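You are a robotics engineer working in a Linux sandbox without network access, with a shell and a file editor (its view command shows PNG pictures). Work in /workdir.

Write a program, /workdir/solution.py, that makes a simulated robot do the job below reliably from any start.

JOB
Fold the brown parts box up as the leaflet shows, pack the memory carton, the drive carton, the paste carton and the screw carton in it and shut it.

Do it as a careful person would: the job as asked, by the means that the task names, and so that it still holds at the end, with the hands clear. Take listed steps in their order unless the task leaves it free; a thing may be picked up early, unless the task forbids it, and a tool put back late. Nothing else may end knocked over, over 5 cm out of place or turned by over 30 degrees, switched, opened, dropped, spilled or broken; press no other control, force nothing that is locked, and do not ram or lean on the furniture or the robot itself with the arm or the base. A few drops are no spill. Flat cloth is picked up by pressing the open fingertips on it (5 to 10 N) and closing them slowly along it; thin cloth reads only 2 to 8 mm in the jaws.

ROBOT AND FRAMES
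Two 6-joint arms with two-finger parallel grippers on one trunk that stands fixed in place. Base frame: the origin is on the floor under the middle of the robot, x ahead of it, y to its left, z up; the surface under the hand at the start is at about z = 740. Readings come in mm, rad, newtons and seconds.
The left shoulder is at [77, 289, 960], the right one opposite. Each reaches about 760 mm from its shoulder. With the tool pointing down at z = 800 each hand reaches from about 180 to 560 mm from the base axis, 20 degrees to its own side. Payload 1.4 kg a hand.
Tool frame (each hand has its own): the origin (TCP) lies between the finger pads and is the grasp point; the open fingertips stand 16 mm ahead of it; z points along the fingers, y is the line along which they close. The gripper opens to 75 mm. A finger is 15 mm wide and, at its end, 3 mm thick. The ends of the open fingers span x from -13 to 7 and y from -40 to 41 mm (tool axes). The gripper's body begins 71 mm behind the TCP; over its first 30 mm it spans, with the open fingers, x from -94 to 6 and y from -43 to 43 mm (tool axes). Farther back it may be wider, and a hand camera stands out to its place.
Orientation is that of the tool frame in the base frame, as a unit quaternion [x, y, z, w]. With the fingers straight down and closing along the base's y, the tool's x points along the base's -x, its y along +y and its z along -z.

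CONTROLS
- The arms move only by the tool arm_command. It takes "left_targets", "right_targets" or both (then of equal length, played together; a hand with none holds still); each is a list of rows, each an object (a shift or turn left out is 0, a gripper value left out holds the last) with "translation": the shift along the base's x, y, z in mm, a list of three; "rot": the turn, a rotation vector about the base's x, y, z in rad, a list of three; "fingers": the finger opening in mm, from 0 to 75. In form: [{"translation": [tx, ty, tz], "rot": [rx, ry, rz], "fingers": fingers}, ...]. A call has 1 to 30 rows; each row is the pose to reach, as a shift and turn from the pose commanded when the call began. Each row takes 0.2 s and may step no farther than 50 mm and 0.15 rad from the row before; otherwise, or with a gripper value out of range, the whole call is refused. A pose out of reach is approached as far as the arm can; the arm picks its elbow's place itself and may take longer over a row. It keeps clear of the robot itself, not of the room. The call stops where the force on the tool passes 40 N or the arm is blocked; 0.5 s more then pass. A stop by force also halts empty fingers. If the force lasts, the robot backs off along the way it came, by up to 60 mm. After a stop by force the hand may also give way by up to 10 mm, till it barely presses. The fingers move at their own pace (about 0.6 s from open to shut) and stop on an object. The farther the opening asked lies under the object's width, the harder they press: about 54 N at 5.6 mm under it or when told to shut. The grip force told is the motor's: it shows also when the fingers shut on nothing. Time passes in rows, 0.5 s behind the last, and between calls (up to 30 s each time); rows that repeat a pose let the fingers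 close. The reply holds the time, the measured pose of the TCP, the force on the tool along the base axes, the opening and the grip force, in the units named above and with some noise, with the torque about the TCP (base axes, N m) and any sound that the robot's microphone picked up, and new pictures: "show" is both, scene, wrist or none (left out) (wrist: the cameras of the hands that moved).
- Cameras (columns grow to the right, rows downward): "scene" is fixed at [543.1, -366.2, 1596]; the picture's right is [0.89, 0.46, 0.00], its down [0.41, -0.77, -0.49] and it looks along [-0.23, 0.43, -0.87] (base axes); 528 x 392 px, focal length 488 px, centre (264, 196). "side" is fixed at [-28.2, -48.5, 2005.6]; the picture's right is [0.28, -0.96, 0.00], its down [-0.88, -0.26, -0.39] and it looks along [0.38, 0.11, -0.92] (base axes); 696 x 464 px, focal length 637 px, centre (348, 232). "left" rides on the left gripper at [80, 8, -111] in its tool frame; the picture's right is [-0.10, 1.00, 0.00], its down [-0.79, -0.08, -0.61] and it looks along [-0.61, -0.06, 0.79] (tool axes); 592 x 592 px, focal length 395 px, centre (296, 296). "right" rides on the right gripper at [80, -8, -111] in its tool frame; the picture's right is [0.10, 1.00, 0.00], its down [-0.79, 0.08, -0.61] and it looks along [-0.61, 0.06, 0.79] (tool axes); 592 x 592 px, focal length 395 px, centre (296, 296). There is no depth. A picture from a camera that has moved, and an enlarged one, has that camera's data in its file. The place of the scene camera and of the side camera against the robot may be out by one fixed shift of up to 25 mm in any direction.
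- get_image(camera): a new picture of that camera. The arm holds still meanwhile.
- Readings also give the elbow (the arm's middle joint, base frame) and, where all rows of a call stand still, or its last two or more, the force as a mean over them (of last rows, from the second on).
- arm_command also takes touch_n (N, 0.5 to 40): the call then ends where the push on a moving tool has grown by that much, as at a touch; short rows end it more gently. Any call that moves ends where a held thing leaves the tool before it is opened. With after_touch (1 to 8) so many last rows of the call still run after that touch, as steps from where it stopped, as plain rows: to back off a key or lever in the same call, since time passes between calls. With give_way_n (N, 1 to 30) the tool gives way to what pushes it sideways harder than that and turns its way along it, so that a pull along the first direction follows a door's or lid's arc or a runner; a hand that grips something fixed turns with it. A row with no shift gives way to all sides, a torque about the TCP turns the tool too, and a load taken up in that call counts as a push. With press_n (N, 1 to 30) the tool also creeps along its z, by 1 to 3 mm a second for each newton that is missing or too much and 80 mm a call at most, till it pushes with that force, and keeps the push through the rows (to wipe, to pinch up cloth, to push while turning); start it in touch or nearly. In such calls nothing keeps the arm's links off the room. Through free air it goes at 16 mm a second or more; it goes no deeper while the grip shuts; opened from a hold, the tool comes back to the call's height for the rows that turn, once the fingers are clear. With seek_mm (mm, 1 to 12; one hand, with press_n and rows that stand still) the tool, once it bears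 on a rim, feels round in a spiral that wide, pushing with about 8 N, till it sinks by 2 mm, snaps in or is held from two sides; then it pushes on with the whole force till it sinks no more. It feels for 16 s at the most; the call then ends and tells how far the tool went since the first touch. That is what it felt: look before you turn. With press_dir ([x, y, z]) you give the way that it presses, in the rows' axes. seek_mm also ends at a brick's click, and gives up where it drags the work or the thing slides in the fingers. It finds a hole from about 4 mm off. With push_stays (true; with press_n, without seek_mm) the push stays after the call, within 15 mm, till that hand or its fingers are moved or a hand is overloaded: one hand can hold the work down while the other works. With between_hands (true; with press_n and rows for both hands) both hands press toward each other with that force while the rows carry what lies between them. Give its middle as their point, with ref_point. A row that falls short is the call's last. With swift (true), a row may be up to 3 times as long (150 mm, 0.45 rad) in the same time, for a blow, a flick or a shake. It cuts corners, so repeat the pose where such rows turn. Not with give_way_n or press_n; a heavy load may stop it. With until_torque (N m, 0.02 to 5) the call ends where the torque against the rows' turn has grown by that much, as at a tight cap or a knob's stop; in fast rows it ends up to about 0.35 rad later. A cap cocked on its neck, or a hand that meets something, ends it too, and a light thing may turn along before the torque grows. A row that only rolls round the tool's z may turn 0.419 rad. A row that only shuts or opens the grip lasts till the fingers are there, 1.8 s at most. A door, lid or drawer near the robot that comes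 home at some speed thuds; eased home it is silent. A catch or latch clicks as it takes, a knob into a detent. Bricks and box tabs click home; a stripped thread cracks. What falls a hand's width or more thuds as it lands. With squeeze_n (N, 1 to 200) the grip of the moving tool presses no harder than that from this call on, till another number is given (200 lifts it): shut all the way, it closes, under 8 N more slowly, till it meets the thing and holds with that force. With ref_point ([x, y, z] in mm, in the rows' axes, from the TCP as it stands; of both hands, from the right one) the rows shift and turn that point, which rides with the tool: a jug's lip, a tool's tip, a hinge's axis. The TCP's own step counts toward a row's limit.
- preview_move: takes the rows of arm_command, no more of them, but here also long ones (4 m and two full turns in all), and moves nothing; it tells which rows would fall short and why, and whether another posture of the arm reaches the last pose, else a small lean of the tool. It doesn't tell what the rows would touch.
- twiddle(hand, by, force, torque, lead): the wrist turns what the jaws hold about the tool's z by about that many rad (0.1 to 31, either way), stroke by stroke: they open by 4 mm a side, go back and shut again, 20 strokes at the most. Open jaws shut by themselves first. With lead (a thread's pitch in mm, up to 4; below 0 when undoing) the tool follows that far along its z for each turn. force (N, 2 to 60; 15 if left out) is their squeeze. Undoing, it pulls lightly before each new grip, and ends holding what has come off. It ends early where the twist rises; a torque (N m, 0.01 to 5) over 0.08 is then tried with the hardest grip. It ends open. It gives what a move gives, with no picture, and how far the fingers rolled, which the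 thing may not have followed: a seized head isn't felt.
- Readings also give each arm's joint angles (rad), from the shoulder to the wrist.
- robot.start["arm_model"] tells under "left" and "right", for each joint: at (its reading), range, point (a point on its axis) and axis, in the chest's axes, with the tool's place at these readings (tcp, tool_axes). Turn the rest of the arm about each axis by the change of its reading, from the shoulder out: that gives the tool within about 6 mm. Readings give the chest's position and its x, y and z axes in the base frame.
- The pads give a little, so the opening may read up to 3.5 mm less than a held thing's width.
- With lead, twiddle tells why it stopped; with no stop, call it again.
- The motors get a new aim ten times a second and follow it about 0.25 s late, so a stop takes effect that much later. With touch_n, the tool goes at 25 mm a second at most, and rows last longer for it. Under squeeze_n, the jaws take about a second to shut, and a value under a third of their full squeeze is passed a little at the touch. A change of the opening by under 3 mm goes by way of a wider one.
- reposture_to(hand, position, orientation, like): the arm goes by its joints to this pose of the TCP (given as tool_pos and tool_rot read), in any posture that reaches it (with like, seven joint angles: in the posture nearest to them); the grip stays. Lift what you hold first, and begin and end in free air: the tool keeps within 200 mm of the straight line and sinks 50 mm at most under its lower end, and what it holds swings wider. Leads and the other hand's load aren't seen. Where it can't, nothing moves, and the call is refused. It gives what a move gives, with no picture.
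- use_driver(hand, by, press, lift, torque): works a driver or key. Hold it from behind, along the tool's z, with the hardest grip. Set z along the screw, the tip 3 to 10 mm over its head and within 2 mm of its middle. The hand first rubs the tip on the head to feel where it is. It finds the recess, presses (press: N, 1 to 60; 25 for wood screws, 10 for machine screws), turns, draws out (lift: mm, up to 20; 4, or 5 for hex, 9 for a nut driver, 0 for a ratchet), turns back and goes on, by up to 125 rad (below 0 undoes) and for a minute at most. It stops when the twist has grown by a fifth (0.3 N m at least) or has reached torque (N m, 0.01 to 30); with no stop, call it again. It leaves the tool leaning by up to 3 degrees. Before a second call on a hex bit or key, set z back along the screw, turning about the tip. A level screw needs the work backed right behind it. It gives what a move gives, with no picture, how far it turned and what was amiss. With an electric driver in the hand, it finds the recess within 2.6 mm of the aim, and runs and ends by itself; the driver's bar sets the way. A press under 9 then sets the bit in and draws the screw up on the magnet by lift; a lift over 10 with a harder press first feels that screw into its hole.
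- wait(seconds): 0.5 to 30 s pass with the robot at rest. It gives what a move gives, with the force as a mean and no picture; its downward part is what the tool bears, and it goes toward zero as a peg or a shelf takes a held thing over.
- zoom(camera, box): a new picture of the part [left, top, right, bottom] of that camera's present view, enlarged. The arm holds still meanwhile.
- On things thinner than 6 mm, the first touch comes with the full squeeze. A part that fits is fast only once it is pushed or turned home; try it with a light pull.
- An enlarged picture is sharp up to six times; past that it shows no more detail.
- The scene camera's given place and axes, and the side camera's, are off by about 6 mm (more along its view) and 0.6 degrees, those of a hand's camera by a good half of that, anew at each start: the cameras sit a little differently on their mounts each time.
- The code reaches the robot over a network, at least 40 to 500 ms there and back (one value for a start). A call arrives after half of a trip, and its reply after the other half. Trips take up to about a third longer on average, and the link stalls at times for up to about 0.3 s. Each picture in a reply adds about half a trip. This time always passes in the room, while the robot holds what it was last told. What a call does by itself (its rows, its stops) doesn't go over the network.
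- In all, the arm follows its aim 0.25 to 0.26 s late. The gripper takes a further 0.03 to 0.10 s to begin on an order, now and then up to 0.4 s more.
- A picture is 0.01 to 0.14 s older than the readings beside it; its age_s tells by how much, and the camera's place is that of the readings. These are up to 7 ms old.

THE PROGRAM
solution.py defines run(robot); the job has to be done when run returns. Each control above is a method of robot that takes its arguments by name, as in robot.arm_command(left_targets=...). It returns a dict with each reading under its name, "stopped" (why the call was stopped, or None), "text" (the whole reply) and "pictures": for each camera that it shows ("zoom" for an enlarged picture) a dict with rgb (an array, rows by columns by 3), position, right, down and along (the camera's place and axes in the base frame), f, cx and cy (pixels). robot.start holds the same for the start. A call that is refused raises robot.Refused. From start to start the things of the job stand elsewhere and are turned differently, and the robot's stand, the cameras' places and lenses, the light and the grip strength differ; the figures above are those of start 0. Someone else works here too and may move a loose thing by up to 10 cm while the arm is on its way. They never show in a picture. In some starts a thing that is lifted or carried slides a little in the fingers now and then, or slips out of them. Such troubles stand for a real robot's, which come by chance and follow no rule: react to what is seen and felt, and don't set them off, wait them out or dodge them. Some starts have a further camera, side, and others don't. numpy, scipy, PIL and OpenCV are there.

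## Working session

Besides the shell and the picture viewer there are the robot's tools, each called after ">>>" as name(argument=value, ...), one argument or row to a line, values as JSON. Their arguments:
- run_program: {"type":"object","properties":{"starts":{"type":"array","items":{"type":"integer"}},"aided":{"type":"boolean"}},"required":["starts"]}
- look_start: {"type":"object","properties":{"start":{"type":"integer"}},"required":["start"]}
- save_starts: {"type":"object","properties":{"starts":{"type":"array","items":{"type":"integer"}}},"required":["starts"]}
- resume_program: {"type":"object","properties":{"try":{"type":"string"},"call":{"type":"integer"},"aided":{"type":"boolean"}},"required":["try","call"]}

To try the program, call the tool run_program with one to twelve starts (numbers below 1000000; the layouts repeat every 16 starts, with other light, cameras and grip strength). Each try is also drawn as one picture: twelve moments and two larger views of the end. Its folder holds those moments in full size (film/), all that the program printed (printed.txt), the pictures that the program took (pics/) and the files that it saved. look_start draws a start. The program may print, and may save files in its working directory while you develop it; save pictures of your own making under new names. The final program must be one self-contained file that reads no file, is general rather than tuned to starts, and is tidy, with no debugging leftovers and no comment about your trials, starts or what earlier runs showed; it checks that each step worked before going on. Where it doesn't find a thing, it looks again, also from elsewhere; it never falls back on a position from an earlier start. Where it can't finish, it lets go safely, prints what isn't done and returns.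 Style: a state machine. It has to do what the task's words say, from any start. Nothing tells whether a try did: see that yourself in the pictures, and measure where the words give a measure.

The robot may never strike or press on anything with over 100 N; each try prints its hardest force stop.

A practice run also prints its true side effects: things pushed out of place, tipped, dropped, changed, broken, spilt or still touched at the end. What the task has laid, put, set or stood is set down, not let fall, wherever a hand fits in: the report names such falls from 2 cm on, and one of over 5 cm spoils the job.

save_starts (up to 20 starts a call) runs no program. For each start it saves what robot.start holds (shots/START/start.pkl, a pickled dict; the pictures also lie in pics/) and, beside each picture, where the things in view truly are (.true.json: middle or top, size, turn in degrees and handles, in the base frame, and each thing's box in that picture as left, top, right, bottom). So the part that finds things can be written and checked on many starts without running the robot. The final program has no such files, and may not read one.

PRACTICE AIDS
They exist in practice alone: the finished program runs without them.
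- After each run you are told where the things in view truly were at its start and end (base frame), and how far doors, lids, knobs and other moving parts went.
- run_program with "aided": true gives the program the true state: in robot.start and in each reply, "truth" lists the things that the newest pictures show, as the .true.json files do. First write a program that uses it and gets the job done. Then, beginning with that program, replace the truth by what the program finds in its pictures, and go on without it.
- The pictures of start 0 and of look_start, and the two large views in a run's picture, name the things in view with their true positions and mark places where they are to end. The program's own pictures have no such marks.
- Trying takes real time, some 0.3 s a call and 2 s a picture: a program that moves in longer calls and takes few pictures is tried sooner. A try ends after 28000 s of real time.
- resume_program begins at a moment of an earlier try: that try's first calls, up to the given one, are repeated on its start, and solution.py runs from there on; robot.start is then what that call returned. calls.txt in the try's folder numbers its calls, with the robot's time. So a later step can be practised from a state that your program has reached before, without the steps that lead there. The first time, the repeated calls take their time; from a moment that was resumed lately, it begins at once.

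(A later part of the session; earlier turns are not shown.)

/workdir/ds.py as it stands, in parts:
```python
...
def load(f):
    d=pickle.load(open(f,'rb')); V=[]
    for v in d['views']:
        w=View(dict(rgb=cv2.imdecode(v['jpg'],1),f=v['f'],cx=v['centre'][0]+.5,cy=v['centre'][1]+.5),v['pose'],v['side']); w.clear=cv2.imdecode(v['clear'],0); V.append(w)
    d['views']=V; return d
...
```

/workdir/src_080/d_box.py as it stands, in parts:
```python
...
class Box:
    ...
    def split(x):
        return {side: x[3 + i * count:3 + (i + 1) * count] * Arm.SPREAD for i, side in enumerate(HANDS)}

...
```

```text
truly, parts that move: brown parts box left side turns from 90 (shut) to 0 (open) degrees: 0 at the start, 0 to 147.1 on the way, 89.2 at the end; brown parts box inner wall turns from 90 (shut) to 0 (open) degrees: 0 at the start, 0 to 101.1 on the way, 97.9 at the end; brown parts box left back ear turns from 90 (shut) to 0 (open) degrees: 0 at the start, -26.5 to 157.6 on the way, 89.6 at the end; brown parts box left front ear turns from 90 (shut) to 0 (open) degrees: 0 at the start, -29.3 to 152.3 on the way, 89.6 at the end; brown parts box wall top turns from 90 (shut) to 0 (open) degrees: 0 at the start, 0 to 97.9 on the way, 81.2 at the end; brown parts box back wall turns from 90 (shut) to 0 (open) degrees: 0 at the start, -0.3 to 90.5 on the way, 87.5 at the end; brown parts box front wall turns from 90 (shut) to 0 (open) degrees: 0 at the start, -0.2 to 90.5 on the way, 89.5 at the end; brown parts box left lid wing turns from 90 (shut) to 0 (open) degrees: 0 at the start, 0 to 164 on the way, 96.1 at the end
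The box is folded, packed and shut.

start 113: the program ran to its end; ended at 1099 s after 600 calls; force stops 0; side effects: none; picture: runs/080_start113/film.png
truly, at the start (base frame, mm): brown parts box middle [425.0, 198.0, 741.0], turned -12.0 degrees; memory carton middle [630.0, -162.0, 749.0], turned 116.0 degrees; brown parts box inside top [425.0, 200.0, 743.0], turned -12.0 degrees; drive carton middle [386.0, -157.0, 749.0], turned -82.0 degrees; paste carton middle [380.0, -68.0, 750.0], turned 5.0 degrees; screw carton middle [463.0, -50.0, 750.0], turned -73.0 degrees; thumb screw middle [333.0, -550.0, 789.0], turned -90.0 degrees; red shroud middle [375.0, -470.0, 787.0], turned -90.0 degrees; black fan middle [375.0, -506.0, 775.0], turned -90.0 degrees; thumb screw middle [417.0, -550.0, 789.0], turned -90.0 degrees; black fan middle [375.0, -434.0, 775.0], turned -90.0 degrees; thumb screw middle [333.0, -390.0, 789.0], turned -90.0 degrees; graphics card middle [371.0, -467.0, 766.0], turned -90.0 degrees; thumb screw middle [417.0, -390.0, 789.0], turned -90.0 degrees; brown parts box left side middle [316.0, 221.0, 741.0], turned to 0.0 degrees (shut 90.0, open 0.0); brown parts box left front ear middle [296.0, 126.0, 741.0], turned to -0.0 degrees (shut 90.0, open 0.0)
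truly, at the end (base frame, mm): brown parts box middle [400.0, 57.0, 741.0], turned -2.0 degrees; memory carton middle [427.0, 83.0, 752.0], turned 178.0 degrees; brown parts box inside top [400.0, 59.0, 743.0], turned -2.0 degrees; drive carton middle [359.0, 89.0, 752.0], turned -91.0 degrees; paste carton middle [371.0, 33.0, 753.0], turned -2.0 degrees; screw carton middle [441.0, 29.0, 753.0], turned -93.0 degrees; brown parts box wall top middle [398.0, -12.0, 791.0], turned to 81.1 degrees (shut 90.0, open 0.0); brown parts box left front ear middle [340.0, -10.0, 766.0], turned to 89.6 degrees (shut 90.0, open 0.0); brown parts box left back ear middle [342.0, 127.0, 766.0], turned to 89.6 degrees (shut 90.0, open 0.0); brown parts box front wall middle [398.0, -15.0, 766.0], turned to 89.5 degrees (shut 90.0, open 0.0); brown parts box inner wall middle [398.0, -8.0, 767.0], turned to 98.0 degrees (shut 90.0, open 0.0); brown parts box lid flap middle [398.0, -3.0, 769.0], turned to 86.4 degrees (shut 90.0, open 0.0); brown parts box back wall middle [402.0, 130.0, 766.0], turned to 87.5 degrees (shut 90.0, open 0.0); brown parts box lid middle [400.0, 64.0, 790.0], turned to 93.3 degrees (shut 90.0, open 0.0); brown parts box left lid wing middle [320.0, 64.0, 771.0], turned to 95.5 degrees (shut 90.0, open 0.0); brown parts box left side middle [313.0, 59.0, 766.0], turned to 89.4 degrees (shut 90.0, open 0.0)
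truly, parts that move: brown parts box left side turns from 90 (shut) to 0 (open) degrees: 0 at the start, 0 to 147.1 on the way, 89.4 at the end; brown parts box left front ear turns from 90 (shut) to 0 (open) degrees: -0 at the start, -29.5 to 154.6 on the way, 89.6 at the end; brown parts box left back ear turns from 90 (shut) to 0 (open) degrees: 0 at the start, -26.1 to 156.4 on the way, 89.6 at the end; brown parts box front wall turns from 90 (shut) to 0 (open) degrees: -0 at the start, -0.2 to 90.5 on the way, 89.5 at the end; brown parts box back wall turns from 90 (shut) to 0 (open) degrees: -0 at the start, -0.9 to 90.6 on the way, 87.5 at the end; brown parts box wall top turns from 90 (shut) to 0 (open) degrees: -0 at the start, -0.1 to 97.8 on the way, 81.1 at the end; brown parts box inner wall turns from 90 (shut) to 0 (open) degrees: -0 at the start, -0.1 to 108.6 on the way, 98 at the end; brown parts box right side turns from 90 (shut) to 0 (open) degrees: 0 at the start, 0 to 146.9 on the way, 89.4 at the end
The box is folded, packed and shut.

start 114: the program ran to its end; ended at 1285 s after 584 calls; force stops 0; side effects: none; picture: runs/080_start114/film.png
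truly, at the start (base frame, mm): brown parts box middle [378.0, 143.0, 741.0], turned 19.0 degrees; memory carton middle [578.0, -169.0, 749.0], turned 20.0 degrees; brown parts box inside top [377.0, 144.0, 743.0], turned 19.0 degrees; drive carton middle [388.0, -111.0, 749.0], turned 96.0 degrees; paste carton middle [465.0, -85.0, 750.0], turned -100.0 degrees; screw carton middle [533.0, -63.0, 750.0], turned 158.0 degrees; brown parts box left side middle [273.0, 106.0, 741.0], turned to -0.0 degrees (shut 90.0, open 0.0); brown parts box left front ear middle [305.0, 14.0, 741.0], turned to -0.0 degrees (shut 90.0, open 0.0); brown parts box front wall middle [409.0, 52.0, 741.0], turned to -0.0 degrees (shut 90.0, open 0.0); yellow tray middle [355.0, -280.0, 752.0], turned -90.0 degrees; brown parts box wall top middle [419.0, 26.0, 741.0], turned to -0.0 degrees (shut 90.0, open 0.0); brown parts box inner wall middle [428.0, 0.0, 741.0], turned to -0.0 degrees (shut 90.0, open 0.0); brown parts box left back ear middle [241.0, 197.0, 741.0], turned to 0.0 degrees (shut 90.0, open 0.0); cracked fan middle [465.0, -285.0, 747.0], turned -82.0 degrees; brown parts box back wall middle [346.0, 234.0, 741.0], turned to -0.0 degrees (shut 90.0, open 0.0); thumb screw middle [333.0, -390.0, 789.0], turned -90.0 degrees
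truly, at the end (base frame, mm): brown parts box middle [397.0, 51.0, 741.0], turned -1.0 degrees; memory carton middle [427.0, 75.0, 752.0], turned -1.0 degrees; drive carton middle [360.0, 81.0, 752.0], turned 89.0 degrees; paste carton middle [370.0, 23.0, 753.0], turned -1.0 degrees; screw carton middle [442.0, 18.0, 753.0], turned -91.0 degrees; brown parts box wall top middle [396.0, -18.0, 791.0], turned to 87.9 degrees (shut 90.0, open 0.0); brown parts box left front ear middle [338.0, -16.0, 766.0], turned to 89.6 degrees (shut 90.0, open 0.0); brown parts box front wall middle [396.0, -21.0, 766.0], turned to 89.4 degrees (shut 90.0, open 0.0); brown parts box lid flap middle [396.0, -9.0, 770.0], turned to 87.0 degrees (shut 90.0, open 0.0); brown parts box inner wall middle [396.0, -14.0, 767.0], turned to 91.3 degrees (shut 90.0, open 0.0); brown parts box left back ear middle [339.0, 121.0, 766.0], turned to 89.5 degrees (shut 90.0, open 0.0); brown parts box back wall middle [399.0, 124.0, 766.0], turned to 87.5 degrees (shut 90.0, open 0.0); brown parts box lid middle [397.0, 58.0, 790.0], turned to 92.7 degrees (shut 90.0, open 0.0); brown parts box left lid wing middle [317.0, 57.0, 772.0], turned to 96.5 degrees (shut 90.0, open 0.0); brown parts box left side middle [310.0, 53.0, 766.0], turned to 89.2 degrees (shut 90.0, open 0.0); brown parts box right front ear middle [453.0, -19.0, 766.0], turned to 89.6 degrees (shut 90.0, open 0.0)
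truly, parts that move: brown parts box left side turns from 90 (shut) to 0 (open) degrees: -0 at the start, -0 to 147 on the way, 89.2 at the end; brown parts box left front ear turns from 90 (shut) to 0 (open) degrees: -0 at the start, -29.1 to 150.6 on the way, 89.6 at the end; brown parts box front wall turns from 90 (shut) to 0 (open) degrees: -0 at the start, -0.2 to 90.5 on the way, 89.4 at the end; brown parts box wall top turns from 90 (shut) to 0 (open) degrees: -0 at the start, -0.1 to 98.1 on the way, 87.9 at the end; brown parts box inner wall turns from 90 (shut) to 0 (open) degrees: -0 at the start, -0 to 102.4 on the way, 91.3 at the end; brown parts box left back ear turns from 90 (shut) to 0 (open) degrees: 0 at the start, -26.4 to 156.8 on the way, 89.5 at the end; brown parts box back wall turns from 90 (shut) to 0 (open) degrees: -0 at the start, -1 to 90.6 on the way, 87.5 at the end; brown parts box right side turns from 90 (shut) to 0 (open) degrees: -0 at the start, -0 to 147.5 on the way, 89.2 at the end
The box is folded, packed and shut.

start 115: the program ran to its end; ended at 1080 s after 602 calls; force stops 0; side effects: none; picture: runs/080_start115/film.png
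truly, at the start (base frame, mm): brown parts box middle [459.0, 149.0, 741.0], turned -1.0 degrees; memory carton middle [562.0, -151.0, 749.0], turned 95.0 degrees; brown parts box inside top [459.0, 151.0, 743.0], turned -1.0 degrees; drive carton middle [674.0, -203.0, 749.0], turned 27.0 degrees; paste carton middle [597.0, -272.0, 750.0], turned 3.0 degrees; screw carton middle [416.0, -141.0, 750.0], turned 48.0 degrees; brown parts box left front ear middle [346.0, 53.0, 741.0], turned to -0.0 degrees (shut 90.0, open 0.0); brown parts box left side middle [347.0, 151.0, 741.0], turned to -0.0 degrees (shut 90.0, open 0.0); brown parts box front wall middle [457.0, 53.0, 741.0], turned to -0.0 degrees (shut 90.0, open 0.0); brown parts box wall top middle [457.0, 25.0, 741.0], turned to -0.0 degrees (shut 90.0, open 0.0); brown parts box inner wall middle [457.0, -2.0, 741.0], turned to 0.0 degrees (shut 90.0, open 0.0); brown parts box left back ear middle [349.0, 247.0, 741.0], turned to 0.0 degrees (shut 90.0, open 0.0); brown parts box back wall middle [460.0, 246.0, 741.0], turned to -0.0 degrees (shut 90.0, open 0.0); brown parts box right front ear middle [568.0, 50.0, 741.0], turned to -0.0 degrees (shut 90.0, open 0.0); brown parts box right side middle [570.0, 148.0, 741.0], turned to -0.0 degrees (shut 90.0, open 0.0); brown parts box left lid wing middle [361.0, 341.0, 741.0], turned to 0.0 degrees (shut 90.0, open 0.0)
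truly, at the end (base frame, mm): brown parts box middle [441.0, 55.0, 741.0], turned -3.0 degrees; memory carton middle [471.0, 80.0, 752.0], turned -2.0 degrees; brown parts box inside top [441.0, 56.0, 743.0], turned -3.0 degrees; drive carton middle [402.0, 86.0, 752.0], turned 87.0 degrees; paste carton middle [410.0, 30.0, 753.0], turned -3.0 degrees; screw carton middle [482.0, 24.0, 753.0], turned 86.0 degrees; brown parts box wall top middle [437.0, -14.0, 791.0], turned to 81.4 degrees (shut 90.0, open 0.0); brown parts box left front ear middle [380.0, -11.0, 766.0], turned to 89.6 degrees (shut 90.0, open 0.0); brown parts box left back ear middle [385.0, 126.0, 766.0], turned to 89.6 degrees (shut 90.0, open 0.0); brown parts box front wall middle [437.0, -17.0, 766.0], turned to 89.5 degrees (shut 90.0, open 0.0); brown parts box lid flap middle [438.0, -5.0, 771.0], turned to 87.5 degrees (shut 90.0, open 0.0); brown parts box inner wall middle [438.0, -10.0, 767.0], turned to 97.6 degrees (shut 90.0, open 0.0); brown parts box left lid wing middle [361.0, 62.0, 773.0], turned to 96.7 degrees (shut 90.0, open 0.0); brown parts box left side middle [354.0, 59.0, 766.0], turned to 89.2 degrees (shut 90.0, open 0.0); brown parts box back wall middle [444.0, 127.0, 766.0], turned to 87.4 degrees (shut 90.0, open 0.0); brown parts box lid middle [441.0, 62.0, 791.0], turned to 92.1 degrees (shut 90.0, open 0.0)
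truly, parts that move: brown parts box left front ear turns from 90 (shut) to 0 (open) degrees: -0 at the start, -29.8 to 150.8 on the way, 89.6 at the end; brown parts box left side turns from 90 (shut) to 0 (open) degrees: -0 at the start, -0.1 to 147.2 on the way, 89.2 at the end; brown parts box front wall turns from 90 (shut) to 0 (open) degrees: -0 at the start, -0.3 to 90.5 on the way, 89.5 at the end; brown parts box wall top turns from 90 (shut) to 0 (open) degrees: -0 at the start, -0 to 97.9 on the way, 81.4 at the end; brown parts box inner wall turns from 90 (shut) to 0 (open) degrees: 0 at the start, 0 to 103 on the way, 97.6 at the end; brown parts box left back ear turns from 90 (shut) to 0 (open) degrees: 0 at the start, -27.1 to 157.4 on the way, 89.6 at the end; brown parts box back wall turns from 90 (shut) to 0 (open) degrees: -0 at the start, -0.9 to 90.5 on the way, 87.4 at the end; brown parts box right front ear turns from 90 (shut) to 0 (open) degrees: -0 at the start, -32.5 to 157.4 on the way, 89.6 at the end
While trying to pack the drive carton: the fingers missed the drive carton
The box is folded, packed and shut.

start 116: the program ran to its end; ended at 1119 s after 593 calls; force stops 0; side effects: none; picture: runs/080_start116/film.png
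truly, at the start (base frame, mm): brown parts box middle [432.0, 163.0, 741.0], turned 3.0 degrees; memory carton middle [314.0, -54.0, 749.0], turned 180.0 degrees; brown parts box inside top [432.0, 165.0, 743.0], turned 3.0 degrees; drive carton middle [576.0, -72.0, 749.0], turned 109.0 degrees; paste carton middle [497.0, -112.0, 750.0], turned -138.0 degrees; screw carton middle [299.0, -158.0, 750.0], turned -164.0 degrees; brown parts box left side middle [321.0, 158.0, 741.0], turned to 0.0 degrees (shut 90.0, open 0.0); brown parts box left back ear middle [317.0, 253.0, 741.0], turned to 0.0 degrees (shut 90.0, open 0.0); brown parts box back wall middle [428.0, 259.0, 741.0], turned to -0.0 degrees (shut 90.0, open 0.0); brown parts box left front ear middle [326.0, 60.0, 741.0], turned to -0.0 degrees (shut 90.0, open 0.0); brown parts box front wall middle [437.0, 67.0, 741.0], turned to -0.0 degrees (shut 90.0, open 0.0); brown parts box wall top middle [438.0, 39.0, 741.0], turned to -0.0 degrees (shut 90.0, open 0.0); brown parts box left lid wing middle [323.0, 348.0, 741.0], turned to 0.0 degrees (shut 90.0, open 0.0); brown parts box lid middle [423.0, 350.0, 741.0], turned to -0.0 degrees (shut 90.0, open 0.0); brown parts box inner wall middle [439.0, 12.0, 741.0], turned to -0.0 degrees (shut 90.0, open 0.0); brown parts box right side middle [543.0, 168.0, 741.0], turned to 0.0 degrees (shut 90.0, open 0.0)
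truly, at the end (base frame, mm): brown parts box middle [396.0, 52.0, 741.0], turned -1.0 degrees; memory carton middle [422.0, 78.0, 752.0], turned 179.0 degrees; brown parts box inside top [396.0, 54.0, 743.0], turned -1.0 degrees; drive carton middle [354.0, 83.0, 752.0], turned -91.0 degrees; screw carton middle [436.0, 24.0, 753.0], turned -91.0 degrees; brown parts box wall top middle [395.0, -17.0, 791.0], turned to 81.6 degrees (shut 90.0, open 0.0); brown parts box left front ear middle [337.0, -16.0, 766.0], turned to 89.6 degrees (shut 90.0, open 0.0); brown parts box left back ear middle [337.0, 121.0, 766.0], turned to 89.7 degrees (shut 90.0, open 0.0); brown parts box front wall middle [395.0, -20.0, 766.0], turned to 89.5 degrees (shut 90.0, open 0.0); brown parts box inner wall middle [395.0, -13.0, 767.0], turned to 97.5 degrees (shut 90.0, open 0.0); brown parts box lid flap middle [395.0, -8.0, 768.0], turned to 86.3 degrees (shut 90.0, open 0.0); brown parts box back wall middle [396.0, 125.0, 766.0], turned to 87.5 degrees (shut 90.0, open 0.0); brown parts box lid middle [396.0, 59.0, 789.0], turned to 93.4 degrees (shut 90.0, open 0.0); brown parts box right front ear middle [452.0, -17.0, 766.0], turned to 89.6 degrees (shut 90.0, open 0.0); brown parts box left lid wing middle [316.0, 57.0, 771.0], turned to 96.8 degrees (shut 90.0, open 0.0); brown parts box left side middle [309.0, 53.0, 766.0], turned to 89.4 degrees (shut 90.0, open 0.0)
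truly, parts that move: brown parts box left side turns from 90 (shut) to 0 (open) degrees: 0 at the start, 0 to 147.1 on the way, 89.4 at the end; brown parts box left back ear turns from 90 (shut) to 0 (open) degrees: 0 at the start, -25.9 to 157.5 on the way, 89.7 at the end; brown parts box back wall turns from 90 (shut) to 0 (open) degrees: -0 at the start, -0.9 to 90.6 on the way, 87.5 at the end; brown parts box left front ear turns from 90 (shut) to 0 (open) degrees: -0 at the start, -29.4 to 155.9 on the way, 89.6 at the end; brown parts box front wall turns from 90 (shut) to 0 (open) degrees: -0 at the start, -0.3 to 90.4 on the way, 89.5 at the end; brown parts box wall top turns from 90 (shut) to 0 (open) degrees: -0 at the start, -0 to 98 on the way, 81.6 at the end; brown parts box left lid wing turns from 90 (shut) to 0 (open) degrees: 0 at the start, 0 to 165.3 on the way, 96.8 at the end; brown parts box lid turns from 90 (shut) to 0 (open) degrees: -0 at the start, -2.3 to 93.4 on the way, 93.4 at the end
The box is folded, packed and shut.

start 117: the program ran to its end; ended at 1174 s after 614 calls; force stops 0; side effects: none; picture: runs/080_start117/film.png
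truly, at the start (base frame, mm): brown parts box middle [476.0, 196.0, 741.0], turned 5.0 degrees; memory carton middle [658.0, -131.0, 749.0], turned -38.0 degrees; brown parts box inside top [475.0, 198.0, 743.0], turned 5.0 degrees; drive carton middle [455.0, -109.0, 749.0], turned 174.0 degrees; paste carton middle [392.0, -31.0, 750.0], turned 144.0 degrees; screw carton middle [551.0, -116.0, 750.0], turned 126.0 degrees; thumb screw middle [383.0, -500.0, 789.0], turned -90.0 degrees; thumb screw middle [467.0, -500.0, 789.0], turned -90.0 degrees; black fan middle [425.0, -456.0, 775.0], turned -90.0 degrees; red shroud middle [425.0, -420.0, 787.0], turned -90.0 degrees; brown parts box left front ear middle [374.0, 89.0, 741.0], turned to -0.0 degrees (shut 90.0, open 0.0); brown parts box left side middle [365.0, 186.0, 741.0], turned to 0.0 degrees (shut 90.0, open 0.0); graphics card middle [421.0, -417.0, 766.0], turned -90.0 degrees; black fan middle [425.0, -384.0, 775.0], turned -90.0 degrees; thumb screw middle [383.0, -340.0, 789.0], turned -90.0 degrees; thumb screw middle [467.0, -340.0, 789.0], turned -90.0 degrees
truly, at the end (base frame, mm): brown parts box middle [439.0, 58.0, 741.0], turned -2.0 degrees; memory carton middle [469.0, 84.0, 752.0], turned -1.0 degrees; brown parts box inside top [439.0, 60.0, 743.0], turned -2.0 degrees; drive carton middle [402.0, 88.0, 752.0], turned -93.0 degrees; paste carton middle [414.0, 33.0, 753.0], turned -3.0 degrees; screw carton middle [481.0, 30.0, 753.0], turned -93.0 degrees; brown parts box wall top middle [437.0, -10.0, 791.0], turned to 81.5 degrees (shut 90.0, open 0.0); brown parts box left front ear middle [379.0, -8.0, 766.0], turned to 89.6 degrees (shut 90.0, open 0.0); brown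 parts box left back ear middle [382.0, 129.0, 766.0], turned to 89.6 degrees (shut 90.0, open 0.0); brown parts box front wall middle [437.0, -13.0, 766.0], turned to 89.5 degrees (shut 90.0, open 0.0); brown parts box inner wall middle [437.0, -6.0, 767.0], turned to 97.6 degrees (shut 90.0, open 0.0); brown parts box lid flap middle [437.0, -2.0, 768.0], turned to 86.4 degrees (shut 90.0, open 0.0); yellow tray middle [405.0, -230.0, 752.0], turned -90.0 degrees; brown parts box left lid wing middle [360.0, 66.0, 771.0], turned to 96.6 degrees (shut 90.0, open 0.0); brown parts box left side middle [353.0, 62.0, 766.0], turned to 89.4 degrees (shut 90.0, open 0.0); brown parts box back wall middle [442.0, 131.0, 766.0], turned to 87.5 degrees (shut 90.0, open 0.0)
truly, parts that move: brown parts box left front ear turns from 90 (shut) to 0 (open) degrees: -0 at the start, -28.9 to 153.5 on the way, 89.6 at the end; brown parts box left side turns from 90 (shut) to 0 (open) degrees: 0 at the start, 0 to 147 on the way, 89.4 at the end; brown parts box left back ear turns from 90 (shut) to 0 (open) degrees: 0 at the start, -26.2 to 157.7 on the way, 89.6 at the end; brown parts box front wall turns from 90 (shut) to 0 (open) degrees: -0 at the start, -0.3 to 90.5 on the way, 89.5 at the end; brown parts box wall top turns from 90 (shut) to 0 (open) degrees: -0 at the start, -0.1 to 98.2 on the way, 81.5 at the end; brown parts box inner wall turns from 90 (shut) to 0 (open) degrees: -0 at the start, -0 to 99.6 on the way, 97.6 at the end; brown parts box back wall turns from 90 (shut) to 0 (open) degrees: -0 at the start, -0.9 to 90.6 on the way, 87.5 at the end; brown parts box left lid wing turns from 90 (shut) to 0 (open) degrees: 0 at the start, 0 to 164.8 on the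 way, 96.6 at the end
The box is folded, packed and shut.

start 118: the program ran to its end; ended at 1100 s after 605 calls; force stops 0; side effects: none; picture: runs/080_start118/film.png
truly, at the start (base frame, mm): brown parts box middle [504.0, 215.0, 741.0], turned -1.0 degrees; memory carton middle [578.0, -2.0, 749.0], turned -85.0 degrees; brown parts box inside top [504.0, 217.0, 743.0], turned -1.0 degrees; drive carton middle [429.0, -104.0, 749.0], turned 42.0 degrees; paste carton middle [681.0, -44.0, 750.0], turned 170.0 degrees; screw carton middle [702.0, -162.0, 750.0], turned 10.0 degrees; yellow tray middle [455.0, -230.0, 752.0], turned -90.0 degrees; brown parts box left front ear middle [391.0, 120.0, 741.0], turned to -0.0 degrees (shut 90.0, open 0.0); brown parts box left side middle [393.0, 217.0, 741.0], turned to 0.0 degrees (shut 90.0, open 0.0); thumb screw middle [433.0, -340.0, 789.0], turned -90.0 degrees; brown parts box inner wall middle [501.0, 64.0, 741.0], turned to -0.0 degrees (shut 90.0, open 0.0); brown parts box left back ear middle [395.0, 313.0, 741.0], turned to 0.0 degrees (shut 90.0, open 0.0); brown parts box wall top middle [502.0, 91.0, 741.0], turned to -0.0 degrees (shut 90.0, open 0.0); thumb screw middle [517.0, -340.0, 789.0], turned -90.0 degrees; cracked fan middle [565.0, -235.0, 747.0], turned -82.0 degrees; brown parts box front wall middle [502.0, 119.0, 741.0], turned to -0.0 degrees (shut 90.0, open 0.0)
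truly, at the end (base frame, mm): brown parts box middle [438.0, 53.0, 741.0], turned -1.0 degrees; memory carton middle [470.0, 76.0, 752.0], turned 180.0 degrees; drive carton middle [399.0, 81.0, 752.0], turned 89.0 degrees; paste carton middle [409.0, 24.0, 753.0], turned 179.0 degrees; screw carton middle [479.0, 22.0, 753.0], turned 89.0 degrees; brown parts box wall top middle [437.0, -15.0, 791.0], turned to 81.4 degrees (shut 90.0, open 0.0); brown parts box left back ear middle [379.0, 122.0, 766.0], turned to 89.6 degrees (shut 90.0, open 0.0); brown parts box front wall middle [437.0, -19.0, 766.0], turned to 89.5 degrees (shut 90.0, open 0.0); brown parts box lid flap middle [437.0, -7.0, 771.0], turned to 87.3 degrees (shut 90.0, open 0.0); brown parts box inner wall middle [437.0, -11.0, 767.0], turned to 97.7 degrees (shut 90.0, open 0.0); brown parts box left lid wing middle [358.0, 58.0, 772.0], turned to 96.9 degrees (shut 90.0, open 0.0); brown parts box left side middle [351.0, 54.0, 766.0], turned to 89.2 degrees (shut 90.0, open 0.0); brown parts box back wall middle [439.0, 126.0, 766.0], turned to 87.4 degrees (shut 90.0, open 0.0); brown parts box lid middle [438.0, 60.0, 791.0], turned to 92.3 degrees (shut 90.0, open 0.0); yellow tray middle [455.0, -230.0, 752.0], turned -90.0 degrees; brown parts box right front ear middle [495.0, -16.0, 766.0], turned to 89.6 degrees (shut 90.0, open 0.0)
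truly, parts that move: brown parts box left front ear turns from 90 (shut) to 0 (open) degrees: -0 at the start, -30.1 to 151.6 on the way, 89.6 at the end; brown parts box left side turns from 90 (shut) to 0 (open) degrees: 0 at the start, 0 to 147.2 on the way, 89.2 at the end; brown parts box inner wall turns from 90 (shut) to 0 (open) degrees: -0 at the start, -0 to 110.6 on the way, 97.7 at the end; brown parts box left back ear turns from 90 (shut) to 0 (open) degrees: 0 at the start, -26.6 to 156.1 on the way, 89.6 at the end; brown parts box wall top turns from 90 (shut) to 0 (open) degrees: -0 at the start, -0.1 to 97.9 on the way, 81.4 at the end; brown parts box front wall turns from 90 (shut) to 0 (open) degrees: -0 at the start, -0.2 to 90.5 on the way, 89.5 at the end; brown parts box left lid wing turns from 90 (shut) to 0 (open) degrees: 0 at the start, -5.4 to 167.2 on the way, 96.9 at the end; brown parts box back wall turns from 90 (shut) to 0 (open) degrees: -0 at the start, -0.8 to 90.6 on the way, 87.4 at the end
The box is folded, packed and shut.

start 119: the program ran to its end; ended at 1158 s after 603 calls; force stops 0; side effects: none; picture: runs/080_start119/film.png
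truly, at the start (base frame, mm): brown parts box middle [470.0, 292.0, 741.0], turned -2.0 degrees; memory carton middle [410.0, -62.0, 749.0], turned 116.0 degrees; brown parts box inside top [470.0, 294.0, 743.0], turned -2.0 degrees; drive carton middle [405.0, 80.0, 749.0], turned 30.0 degrees; paste carton middle [587.0, 46.0, 750.0], turned 2.0 degrees; screw carton middle [567.0, -95.0, 750.0], turned 63.0 degrees; thumb screw middle [383.0, -450.0, 789.0], turned -90.0 degrees; brown parts box left front ear middle [355.0, 199.0, 741.0], turned to -0.0 degrees (shut 90.0, open 0.0); brown parts box left side middle [359.0, 297.0, 741.0], turned to 0.0 degrees (shut 90.0, open 0.0); thumb screw middle [383.0, -290.0, 789.0], turned -90.0 degrees; red shroud middle [425.0, -370.0, 787.0], turned -90.0 degrees; brown parts box front wall middle [466.0, 196.0, 741.0], turned to -0.0 degrees (shut 90.0, open 0.0); black fan middle [425.0, -406.0, 775.0], turned -90.0 degrees; brown parts box wall top middle [465.0, 168.0, 741.0], turned to -0.0 degrees (shut 90.0, open 0.0); brown parts box inner wall middle [464.0, 141.0, 741.0], turned to -0.0 degrees (shut 90.0, open 0.0); black fan middle [425.0, -334.0, 775.0], turned -90.0 degrees
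truly, at the end (base frame, mm): brown parts box middle [438.0, 61.0, 741.0], turned -2.0 degrees; memory carton middle [467.0, 86.0, 752.0], turned -2.0 degrees; brown parts box inside top [438.0, 63.0, 743.0], turned -2.0 degrees; drive carton middle [399.0, 94.0, 752.0], turned 88.0 degrees; paste carton middle [408.0, 37.0, 753.0], turned -2.0 degrees; screw carton middle [479.0, 34.0, 753.0], turned 88.0 degrees; brown parts box wall top middle [435.0, -7.0, 791.0], turned to 81.0 degrees (shut 90.0, open 0.0); brown parts box left front ear middle [378.0, -5.0, 766.0], turned to 89.6 degrees (shut 90.0, open 0.0); brown parts box left back ear middle [382.0, 132.0, 766.0], turned to 89.6 degrees (shut 90.0, open 0.0); yellow tray middle [405.0, -180.0, 752.0], turned -90.0 degrees; thumb screw middle [383.0, -290.0, 789.0], turned -90.0 degrees; brown parts box front wall middle [435.0, -10.0, 766.0], turned to 89.5 degrees (shut 90.0, open 0.0); brown parts box inner wall middle [435.0, -3.0, 767.0], turned to 98.1 degrees (shut 90.0, open 0.0); brown parts box lid flap middle [436.0, 1.0, 770.0], turned to 86.8 degrees (shut 90.0, open 0.0); brown parts box back wall middle [441.0, 134.0, 766.0], turned to 87.5 degrees (shut 90.0, open 0.0); brown parts box left lid wing middle [359.0, 69.0, 772.0], turned to 97.2 degrees (shut 90.0, open 0.0)
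truly, parts that move: brown parts box left front ear turns from 90 (shut) to 0 (open) degrees: -0 at the start, -30 to 151.1 on the way, 89.6 at the end; brown parts box left side turns from 90 (shut) to 0 (open) degrees: 0 at the start, 0 to 147.2 on the way, 89.3 at the end; brown parts box front wall turns from 90 (shut) to 0 (open) degrees: -0 at the start, -0.3 to 90.5 on the way, 89.5 at the end; brown parts box wall top turns from 90 (shut) to 0 (open) degrees: -0 at the start, -0 to 98 on the way, 81 at the end; brown parts box inner wall turns from 90 (shut) to 0 (open) degrees: -0 at the start, -0.2 to 105.5 on the way, 98.1 at the end; brown parts box left back ear turns from 90 (shut) to 0 (open) degrees: 0 at the start, -27 to 157.6 on the way, 89.6 at the end; brown parts box back wall turns from 90 (shut) to 0 (open) degrees: -0 at the start, -0.9 to 90.6 on the way, 87.5 at the end; brown parts box left lid wing turns from 90 (shut) to 0 (open) degrees: 0 at the start, 0 to 166.3 on the way, 97.2 at the end
The box is folded, packed and shut.

start 120: the program ran to its end; ended at 1229 s after 648 calls; force stops 0; side effects: none; picture: runs/080_start120/film.png
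truly, at the start (base frame, mm): brown parts box middle [384.0, 212.0, 741.0], turned 9.0 degrees; memory carton middle [315.0, -81.0, 749.0], turned -108.0 degrees; brown parts box inside top [383.0, 214.0, 743.0], turned 9.0 degrees; drive carton middle [380.0, -93.0, 749.0], turned -90.0 degrees; paste carton middle [539.0, -138.0, 750.0], turned 107.0 degrees; screw carton middle [519.0, -1.0, 750.0], turned -93.0 degrees; brown parts box back wall middle [368.0, 307.0, 741.0], turned to -0.0 degrees (shut 90.0, open 0.0); brown parts box right side middle [493.0, 230.0, 741.0], turned to 0.0 degrees (shut 90.0, open 0.0); brown parts box right back ear middle [477.0, 325.0, 741.0], turned to 0.0 degrees (shut 90.0, open 0.0); brown parts box left side middle [274.0, 194.0, 741.0], turned to 0.0 degrees (shut 90.0, open 0.0); brown parts box left back ear middle [259.0, 288.0, 741.0], turned to 0.0 degrees (shut 90.0, open 0.0); brown parts box front wall middle [399.0, 117.0, 741.0], turned to -0.0 degrees (shut 90.0, open 0.0); yellow tray middle [355.0, -230.0, 752.0], turned -90.0 degrees; brown parts box lid middle [353.0, 397.0, 741.0], turned to -0.0 degrees (shut 90.0, open 0.0); brown parts box wall top middle [404.0, 90.0, 741.0], turned to -0.0 degrees (shut 90.0, open 0.0); brown parts box inner wall middle [409.0, 62.0, 741.0], turned to -0.0 degrees (shut 90.0, open 0.0)
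truly, at the end (base frame, mm): brown parts box middle [397.0, 47.0, 741.0], turned -2.0 degrees; memory carton middle [426.0, 69.0, 752.0], turned 178.0 degrees; brown parts box inside top [397.0, 49.0, 743.0], turned -2.0 degrees; drive carton middle [358.0, 77.0, 752.0], turned -93.0 degrees; screw carton middle [441.0, 22.0, 753.0], turned -92.0 degrees; brown parts box wall top middle [394.0, -22.0, 791.0], turned to 80.7 degrees (shut 90.0, open 0.0); brown parts box left front ear middle [337.0, -19.0, 766.0], turned to 89.6 degrees (shut 90.0, open 0.0); brown parts box front wall middle [394.0, -25.0, 766.0], turned to 89.5 degrees (shut 90.0, open 0.0); brown parts box lid flap middle [394.0, -13.0, 770.0], turned to 87.1 degrees (shut 90.0, open 0.0); brown parts box inner wall middle [394.0, -18.0, 767.0], turned to 98.3 degrees (shut 90.0, open 0.0); brown parts box left back ear middle [340.0, 117.0, 766.0], turned to 89.6 degrees (shut 90.0, open 0.0); yellow tray middle [355.0, -230.0, 752.0], turned -90.0 degrees; brown parts box back wall middle [399.0, 120.0, 766.0], turned to 87.5 degrees (shut 90.0, open 0.0); brown parts box lid middle [397.0, 54.0, 790.0], turned to 92.5 degrees (shut 90.0, open 0.0); brown parts box left lid wing middle [317.0, 54.0, 772.0], turned to 96.7 degrees (shut 90.0, open 0.0); brown parts box right front ear middle [452.0, -24.0, 766.0], turned to 89.6 degrees (shut 90.0, open 0.0)
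truly, parts that move: brown parts box back wall turns from 90 (shut) to 0 (open) degrees: -0 at the start, -0.7 to 90.5 on the way, 87.5 at the end; brown parts box right side turns from 90 (shut) to 0 (open) degrees: 0 at the start, 0 to 147.2 on the way, 89.2 at the end; brown parts box right back ear turns from 90 (shut) to 0 (open) degrees: 0 at the start, -29.3 to 156.9 on the way, 89.6 at the end; brown parts box left side turns from 90 (shut) to 0 (open) degrees: 0 at the start, 0 to 147.3 on the way, 89.2 at the end; brown parts box left back ear turns from 90 (shut) to 0 (open) degrees: 0 at the start, -26.3 to 155.8 on the way, 89.6 at the end; brown parts box front wall turns from 90 (shut) to 0 (open) degrees: -0 at the start, -0.4 to 90.5 on the way, 89.5 at the end; brown parts box lid turns from 90 (shut) to 0 (open) degrees: -0 at the start, -1.2 to 92.5 on the way, 92.5 at the end; brown parts box wall top turns from 90 (shut) to 0 (open) degrees: -0 at the start, -0.1 to 98.1 on the way, 80.7 at the end
While trying to clear room for folding: the fingers missed the memory carton
The box is folded, packed and shut.

start 121: the program ran to its end; ended at 1139 s after 620 calls; force stops 0; side effects: none; picture: runs/080_start121/film.png
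truly, at the start (base frame, mm): brown parts box middle [435.0, 215.0, 741.0], turned 8.0 degrees; memory carton middle [308.0, 13.0, 749.0], turned 118.0 degrees; brown parts box inside top [434.0, 217.0, 743.0], turned 8.0 degrees; drive carton middle [399.0, -25.0, 749.0], turned -86.0 degrees; paste carton middle [490.0, -35.0, 750.0], turned -128.0 degrees; screw carton middle [554.0, -127.0, 750.0], turned 116.0 degrees; brown parts box left side middle [325.0, 200.0, 741.0], turned to 0.0 degrees (shut 90.0, open 0.0); brown parts box left front ear middle [338.0, 104.0, 741.0], turned to -0.0 degrees (shut 90.0, open 0.0); brown parts box left back ear middle [312.0, 295.0, 741.0], turned to 0.0 degrees (shut 90.0, open 0.0); brown parts box front wall middle [448.0, 120.0, 741.0], turned to -0.0 degrees (shut 90.0, open 0.0); brown parts box back wall middle [422.0, 311.0, 741.0], turned to -0.0 degrees (shut 90.0, open 0.0); brown parts box wall top middle [451.0, 92.0, 741.0], turned to -0.0 degrees (shut 90.0, open 0.0); brown parts box inner wall middle [455.0, 65.0, 741.0], turned to -0.0 degrees (shut 90.0, open 0.0); brown parts box left lid wing middle [309.0, 390.0, 741.0], turned to 0.0 degrees (shut 90.0, open 0.0); yellow tray middle [355.0, -180.0, 752.0], turned -90.0 degrees; brown parts box right side middle [545.0, 230.0, 741.0], turned to 0.0 degrees (shut 90.0, open 0.0)
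truly, at the end (base frame, mm): brown parts box middle [400.0, 50.0, 741.0], turned -1.0 degrees; memory carton middle [429.0, 77.0, 752.0], turned 0.0 degrees; brown parts box inside top [400.0, 52.0, 743.0], turned -1.0 degrees; drive carton middle [360.0, 83.0, 752.0], turned -92.0 degrees; paste carton middle [370.0, 26.0, 753.0], turned 180.0 degrees; brown parts box wall top middle [399.0, -18.0, 791.0], turned to 80.0 degrees (shut 90.0, open 0.0); brown parts box left front ear middle [342.0, -17.0, 766.0], turned to 89.6 degrees (shut 90.0, open 0.0); yellow tray middle [355.0, -180.0, 752.0], turned -90.0 degrees; thumb screw middle [333.0, -290.0, 789.0], turned -90.0 degrees; brown parts box left back ear middle [342.0, 120.0, 766.0], turned to 89.6 degrees (shut 90.0, open 0.0); brown parts box front wall middle [399.0, -21.0, 766.0], turned to 89.5 degrees (shut 90.0, open 0.0); brown parts box inner wall middle [399.0, -14.0, 768.0], turned to 99.0 degrees (shut 90.0, open 0.0); brown parts box lid flap middle [399.0, -10.0, 769.0], turned to 86.8 degrees (shut 90.0, open 0.0); brown parts box back wall middle [402.0, 123.0, 766.0], turned to 87.5 degrees (shut 90.0, open 0.0); thumb screw middle [417.0, -290.0, 789.0], turned -90.0 degrees; brown parts box lid middle [401.0, 57.0, 790.0], turned to 92.9 degrees (shut 90.0, open 0.0)
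truly, parts that move: brown parts box left side turns from 90 (shut) to 0 (open) degrees: 0 at the start, 0 to 146.8 on the way, 89.3 at the end; brown parts box left front ear turns from 90 (shut) to 0 (open) degrees: -0 at the start, -28.3 to 154 on the way, 89.6 at the end; brown parts box left back ear turns from 90 (shut) to 0 (open) degrees: 0 at the start, -25.6 to 155.6 on the way, 89.6 at the end; brown parts box front wall turns from 90 (shut) to 0 (open) degrees: -0 at the start, -0.3 to 90.5 on the way, 89.5 at the end; brown parts box back wall turns from 90 (shut) to 0 (open) degrees: -0 at the start, -0.9 to 90.6 on the way, 87.5 at the end; brown parts box wall top turns from 90 (shut) to 0 (open) degrees: -0 at the start, -0.1 to 98 on the way, 80 at the end; brown parts box inner wall turns from 90 (shut) to 0 (open) degrees: -0 at the start, -0 to 109.5 on the way, 99 at the end; brown parts box left lid wing turns from 90 (shut) to 0 (open) degrees: 0 at the start, 0 to 165.7 on the way, 97 at the end
The box is folded, packed and shut.
```

```bash
cd /workdir; ls runs/080_start116 runs/080_start116/film; ls runs/080_start116/pics | tail -20; cat mont.py
```

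```text
runs/080_start116:
calls.txt
film
film.png
pics
printed.txt
solution.py

runs/080_start116/film:
00_0s.png
01_39s.png
02_75s.png
03_125s.png
04_179s.png
05_263s.png
06_373s.png
07_519s.png
08_684s.png
09_849s.png
10_1001s.png
11_1119s.png
623_right.json
623_right.png
624_zoom.json
624_zoom.png
626_right.json
626_right.png
628_left.json
628_left.png
629_right.json
629_right.png
630_zoom.json
630_zoom.png
632_left.json
632_left.png
649_left.json
649_left.png
650_right.json
650_right.png
651_zoom.json
651_zoom.png
import sys
from PIL import Image, ImageDraw
def mont(files,out,cols=2,w=None):
    ims=[Image.open(f).convert('RGB') for f in files]
    if w: ims=[i.resize((w,int(i.height*w/i.width))) for i in ims]
    W=max(i.width for i in ims);H=max(i.height for i in ims)
    rows=(len(ims)+cols-1)//cols
    M=Image.new('RGB',(W*cols,H*rows))
    for k,i in enumerate(ims):
        ImageDraw.Draw(i).text((3,3),files[k].split('/')[-1],fill=(255,255,0))
        M.paste(i,(k%cols*W,k//cols*H))
    M.save(out)
if __name__=='__main__':
    mont(sys.argv[3:],'pics/m.png',int(sys.argv[1]),int(sys.argv[2]) or None)
```

View /workdir/runs/080_start116/film.png

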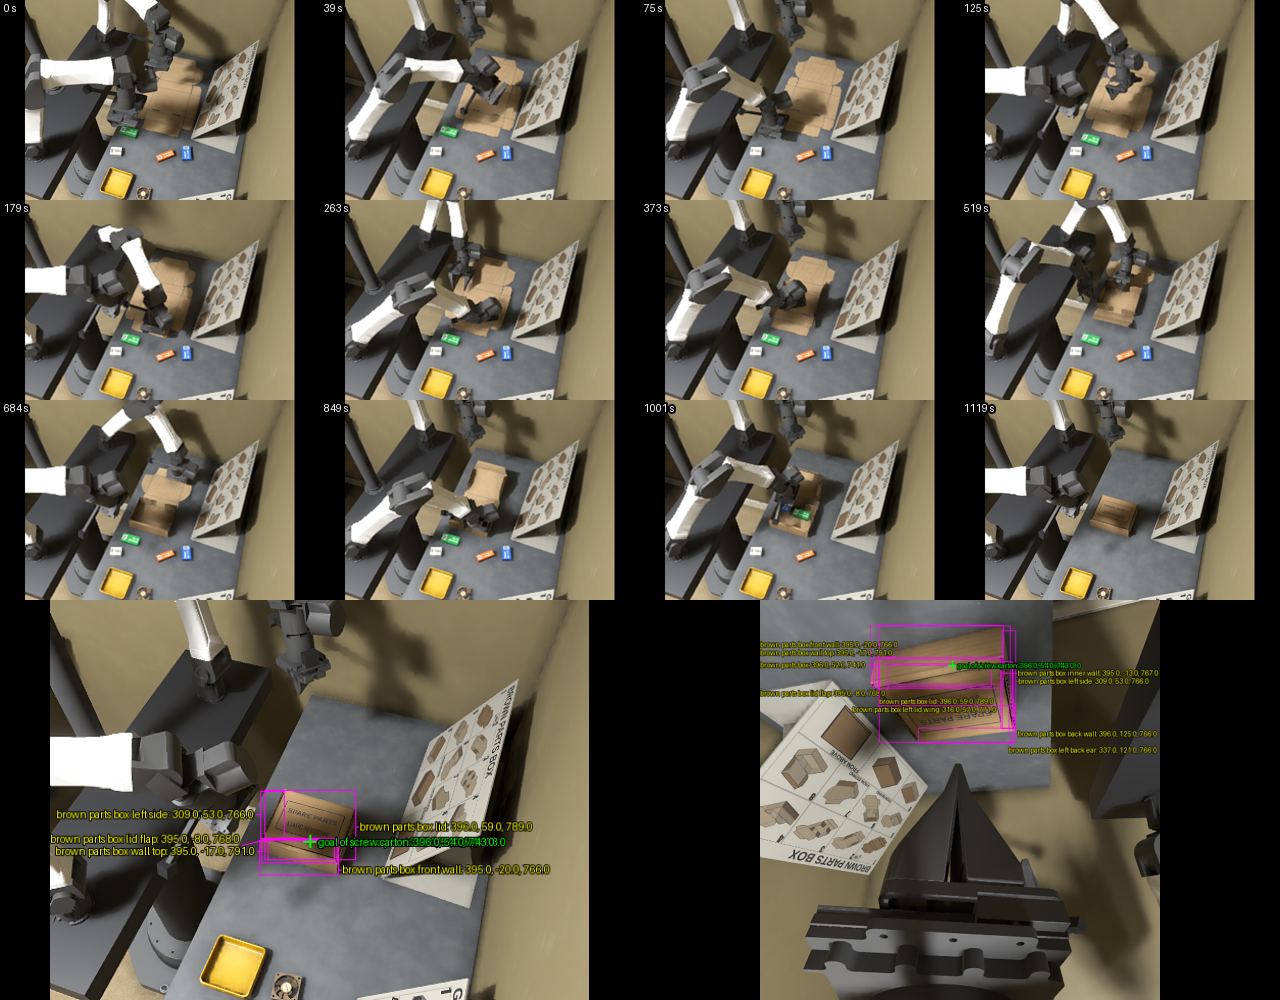

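```bash
cd /workdir && tail -32 runs/080_start116/calls.txt | cut -c1-110 | head -14; cat > ends.py <<'E'
"""montage of the last look into the open box and of the last scene zoom, for each try of a run"""
import sys,glob,os
from PIL import Image,ImageDraw
ims=[]
for d in sorted(glob.glob(f'runs/{sys.argv[1]}_start*')):
    zs=sorted(glob.glob(d+'/pics/*_zoom.png'),key=lambda f:int(os.path.basename(f).split('_')[0]))
    rs=sorted(glob.glob(d+'/pics/*_right.png'),key=lambda f:int(os.path.basename(f).split('_')[0]))
    import json
    ins=[f for f in rs if json.load(open(f[:-4]+'.json')).get('along',[0,0,0])[2]<-0.8]
    a=Image.open(ins[-1]).convert('RGB').crop((120,120,480,480)).resize((200,200))
    b=Image.open(zs[-1]).convert('RGB'); w,h=b.size; b=b.crop((w//2-h*0.4,h*0.15,w//2+h*0.4,h*0.95)).resize((200,200))
    m=Image.new('RGB',(400,200)); m.paste(a,(0,0)); m.paste(b,(200,0)); ImageDraw.Draw(m).text((3,3),d.split('_')[-1],fill=(255,255,0)); ims.append(m)
M=Image.new('RGB',(1200,200*((len(ims)+2)//3)))
for k,m in enumerate(ims): M.paste(m,(k%3*400,k//3*200))
M.save('pics/m.png')
E
cat runs/080_start116/pics/626_right.json | head -30; python3 ends.py 080
```

```text
562 1064.5 s arm_command
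563 1064.7 s get_image
564 1067.1 s arm_command
565 1067.2 s get_image
566 1067.5 s get_image
567 1067.7 s zoom
568 1070.5 s arm_command
569 1070.6 s get_image
570 1072.9 s arm_command
571 1073.1 s get_image
572 1073.3 s get_image
573 1073.5 s zoom
574 1077.1 s arm_command
575 1077.2 s get_image
{"position": [291.7, -60.8, 1072.9], "right": [-0.7656, 0.6427, 0.0298], "down": [0.438, 0.4867, 0.7558], "along": [0.4713, 0.5917, -0.6541], "f": 395.0, "cx": 296.0, "cy": 296.0, "age_s": 0.037}Traceback (most recent call last):
  File "/workdir/ends.py", line 10, in <module>
    a=Image.open(ins[-1]).convert('RGB').crop((120,120,480,480)).resize((200,200))
                 ~~~^^^^
IndexError: list index out of range
```

```bash
cd /workdir && for f in $(ls runs/080_start116/pics/*_right.json | tail -8); do echo $f $(cat $f | cut -c1-170); done; ls runs/080_start111/pics | tail -3
```

```text
runs/080_start116/pics/601_right.json {"position": [270.0, -78.3, 1076.2], "right": [-0.7632, 0.6458, 0.0199], "down": [0.4534, 0.5133, 0.7286], "along": [0.4603, 0.5651, -0.6846], "f": 395.0, "cx": 296.0, "c
runs/080_start116/pics/604_right.json {"position": [269.9, -241.9, 1048.7], "right": [-0.9434, 0.3298, -0.0359], "down": [0.0685, 0.2995, 0.9517], "along": [0.3246, 0.8953, -0.3051], "f": 395.0, "cx": 296.0,
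runs/080_start116/pics/607_right.json {"position": [217.3, -184.1, 976.1], "right": [-0.3107, 0.9494, 0.0454], "down": [0.7352, 0.2098, 0.6446], "along": [0.6026, 0.2336, -0.7631], "f": 395.0, "cx": 296.0, "c
runs/080_start116/pics/620_right.json {"position": [313.5, -86.4, 1065.8], "right": [-0.6983, 0.7155, 0.0226], "down": [0.4669, 0.4314, 0.772], "along": [0.5426, 0.5496, -0.6352], "f": 395.0, "cx": 296.0, "cy
runs/080_start116/pics/623_right.json {"position": [269.5, -241.5, 1048.5], "right": [-0.943, 0.3307, -0.0367], "down": [0.0672, 0.2974, 0.9524], "along": [0.3259, 0.8956, -0.3027], "f": 395.0, "cx": 296.0, "
runs/080_start116/pics/626_right.json {"position": [291.7, -60.8, 1072.9], "right": [-0.7656, 0.6427, 0.0298], "down": [0.438, 0.4867, 0.7558], "along": [0.4713, 0.5917, -0.6541], "f": 395.0, "cx": 296.0, "cy
runs/080_start116/pics/629_right.json {"position": [269.7, -241.6, 1049.1], "right": [-0.9426, 0.3317, -0.0386], "down": [0.0658, 0.2979, 0.9523], "along": [0.3273, 0.8951, -0.3027], "f": 395.0, "cx": 296.0,
runs/080_start116/pics/650_right.json {"position": [271.1, -240.2, 1046.8], "right": [-0.9458, 0.3227, -0.0375], "down": [0.0597, 0.286, 0.9564], "along": [0.3194, 0.9022, -0.2897], "f": 395.0, "cx": 296.0, "
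308_right.png
309_zoom.json
309_zoom.png
```

```bash
cd /workdir && sed -i 's/<-0.8\]/<-0.45]/; s/crop((120,120,480,480))/crop((170,190,430,450))/' ends.py && python3 ends.py 080
```

```text
(no output)
```

View /workdir/pics/m.png

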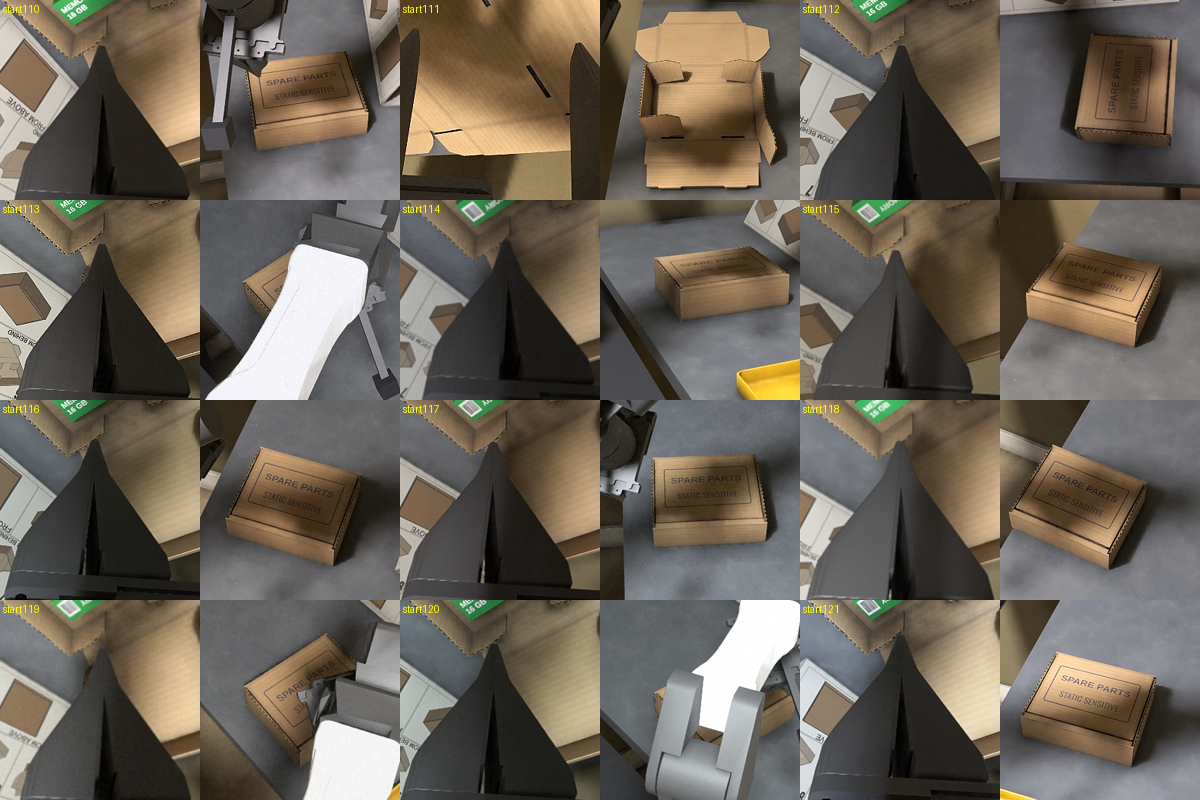

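```bash
cd /workdir && sed -i 's/crop((170,190,430,450))/crop((150,20,440,310))/' ends.py && python3 ends.py 080
```

```text
(no output)
```

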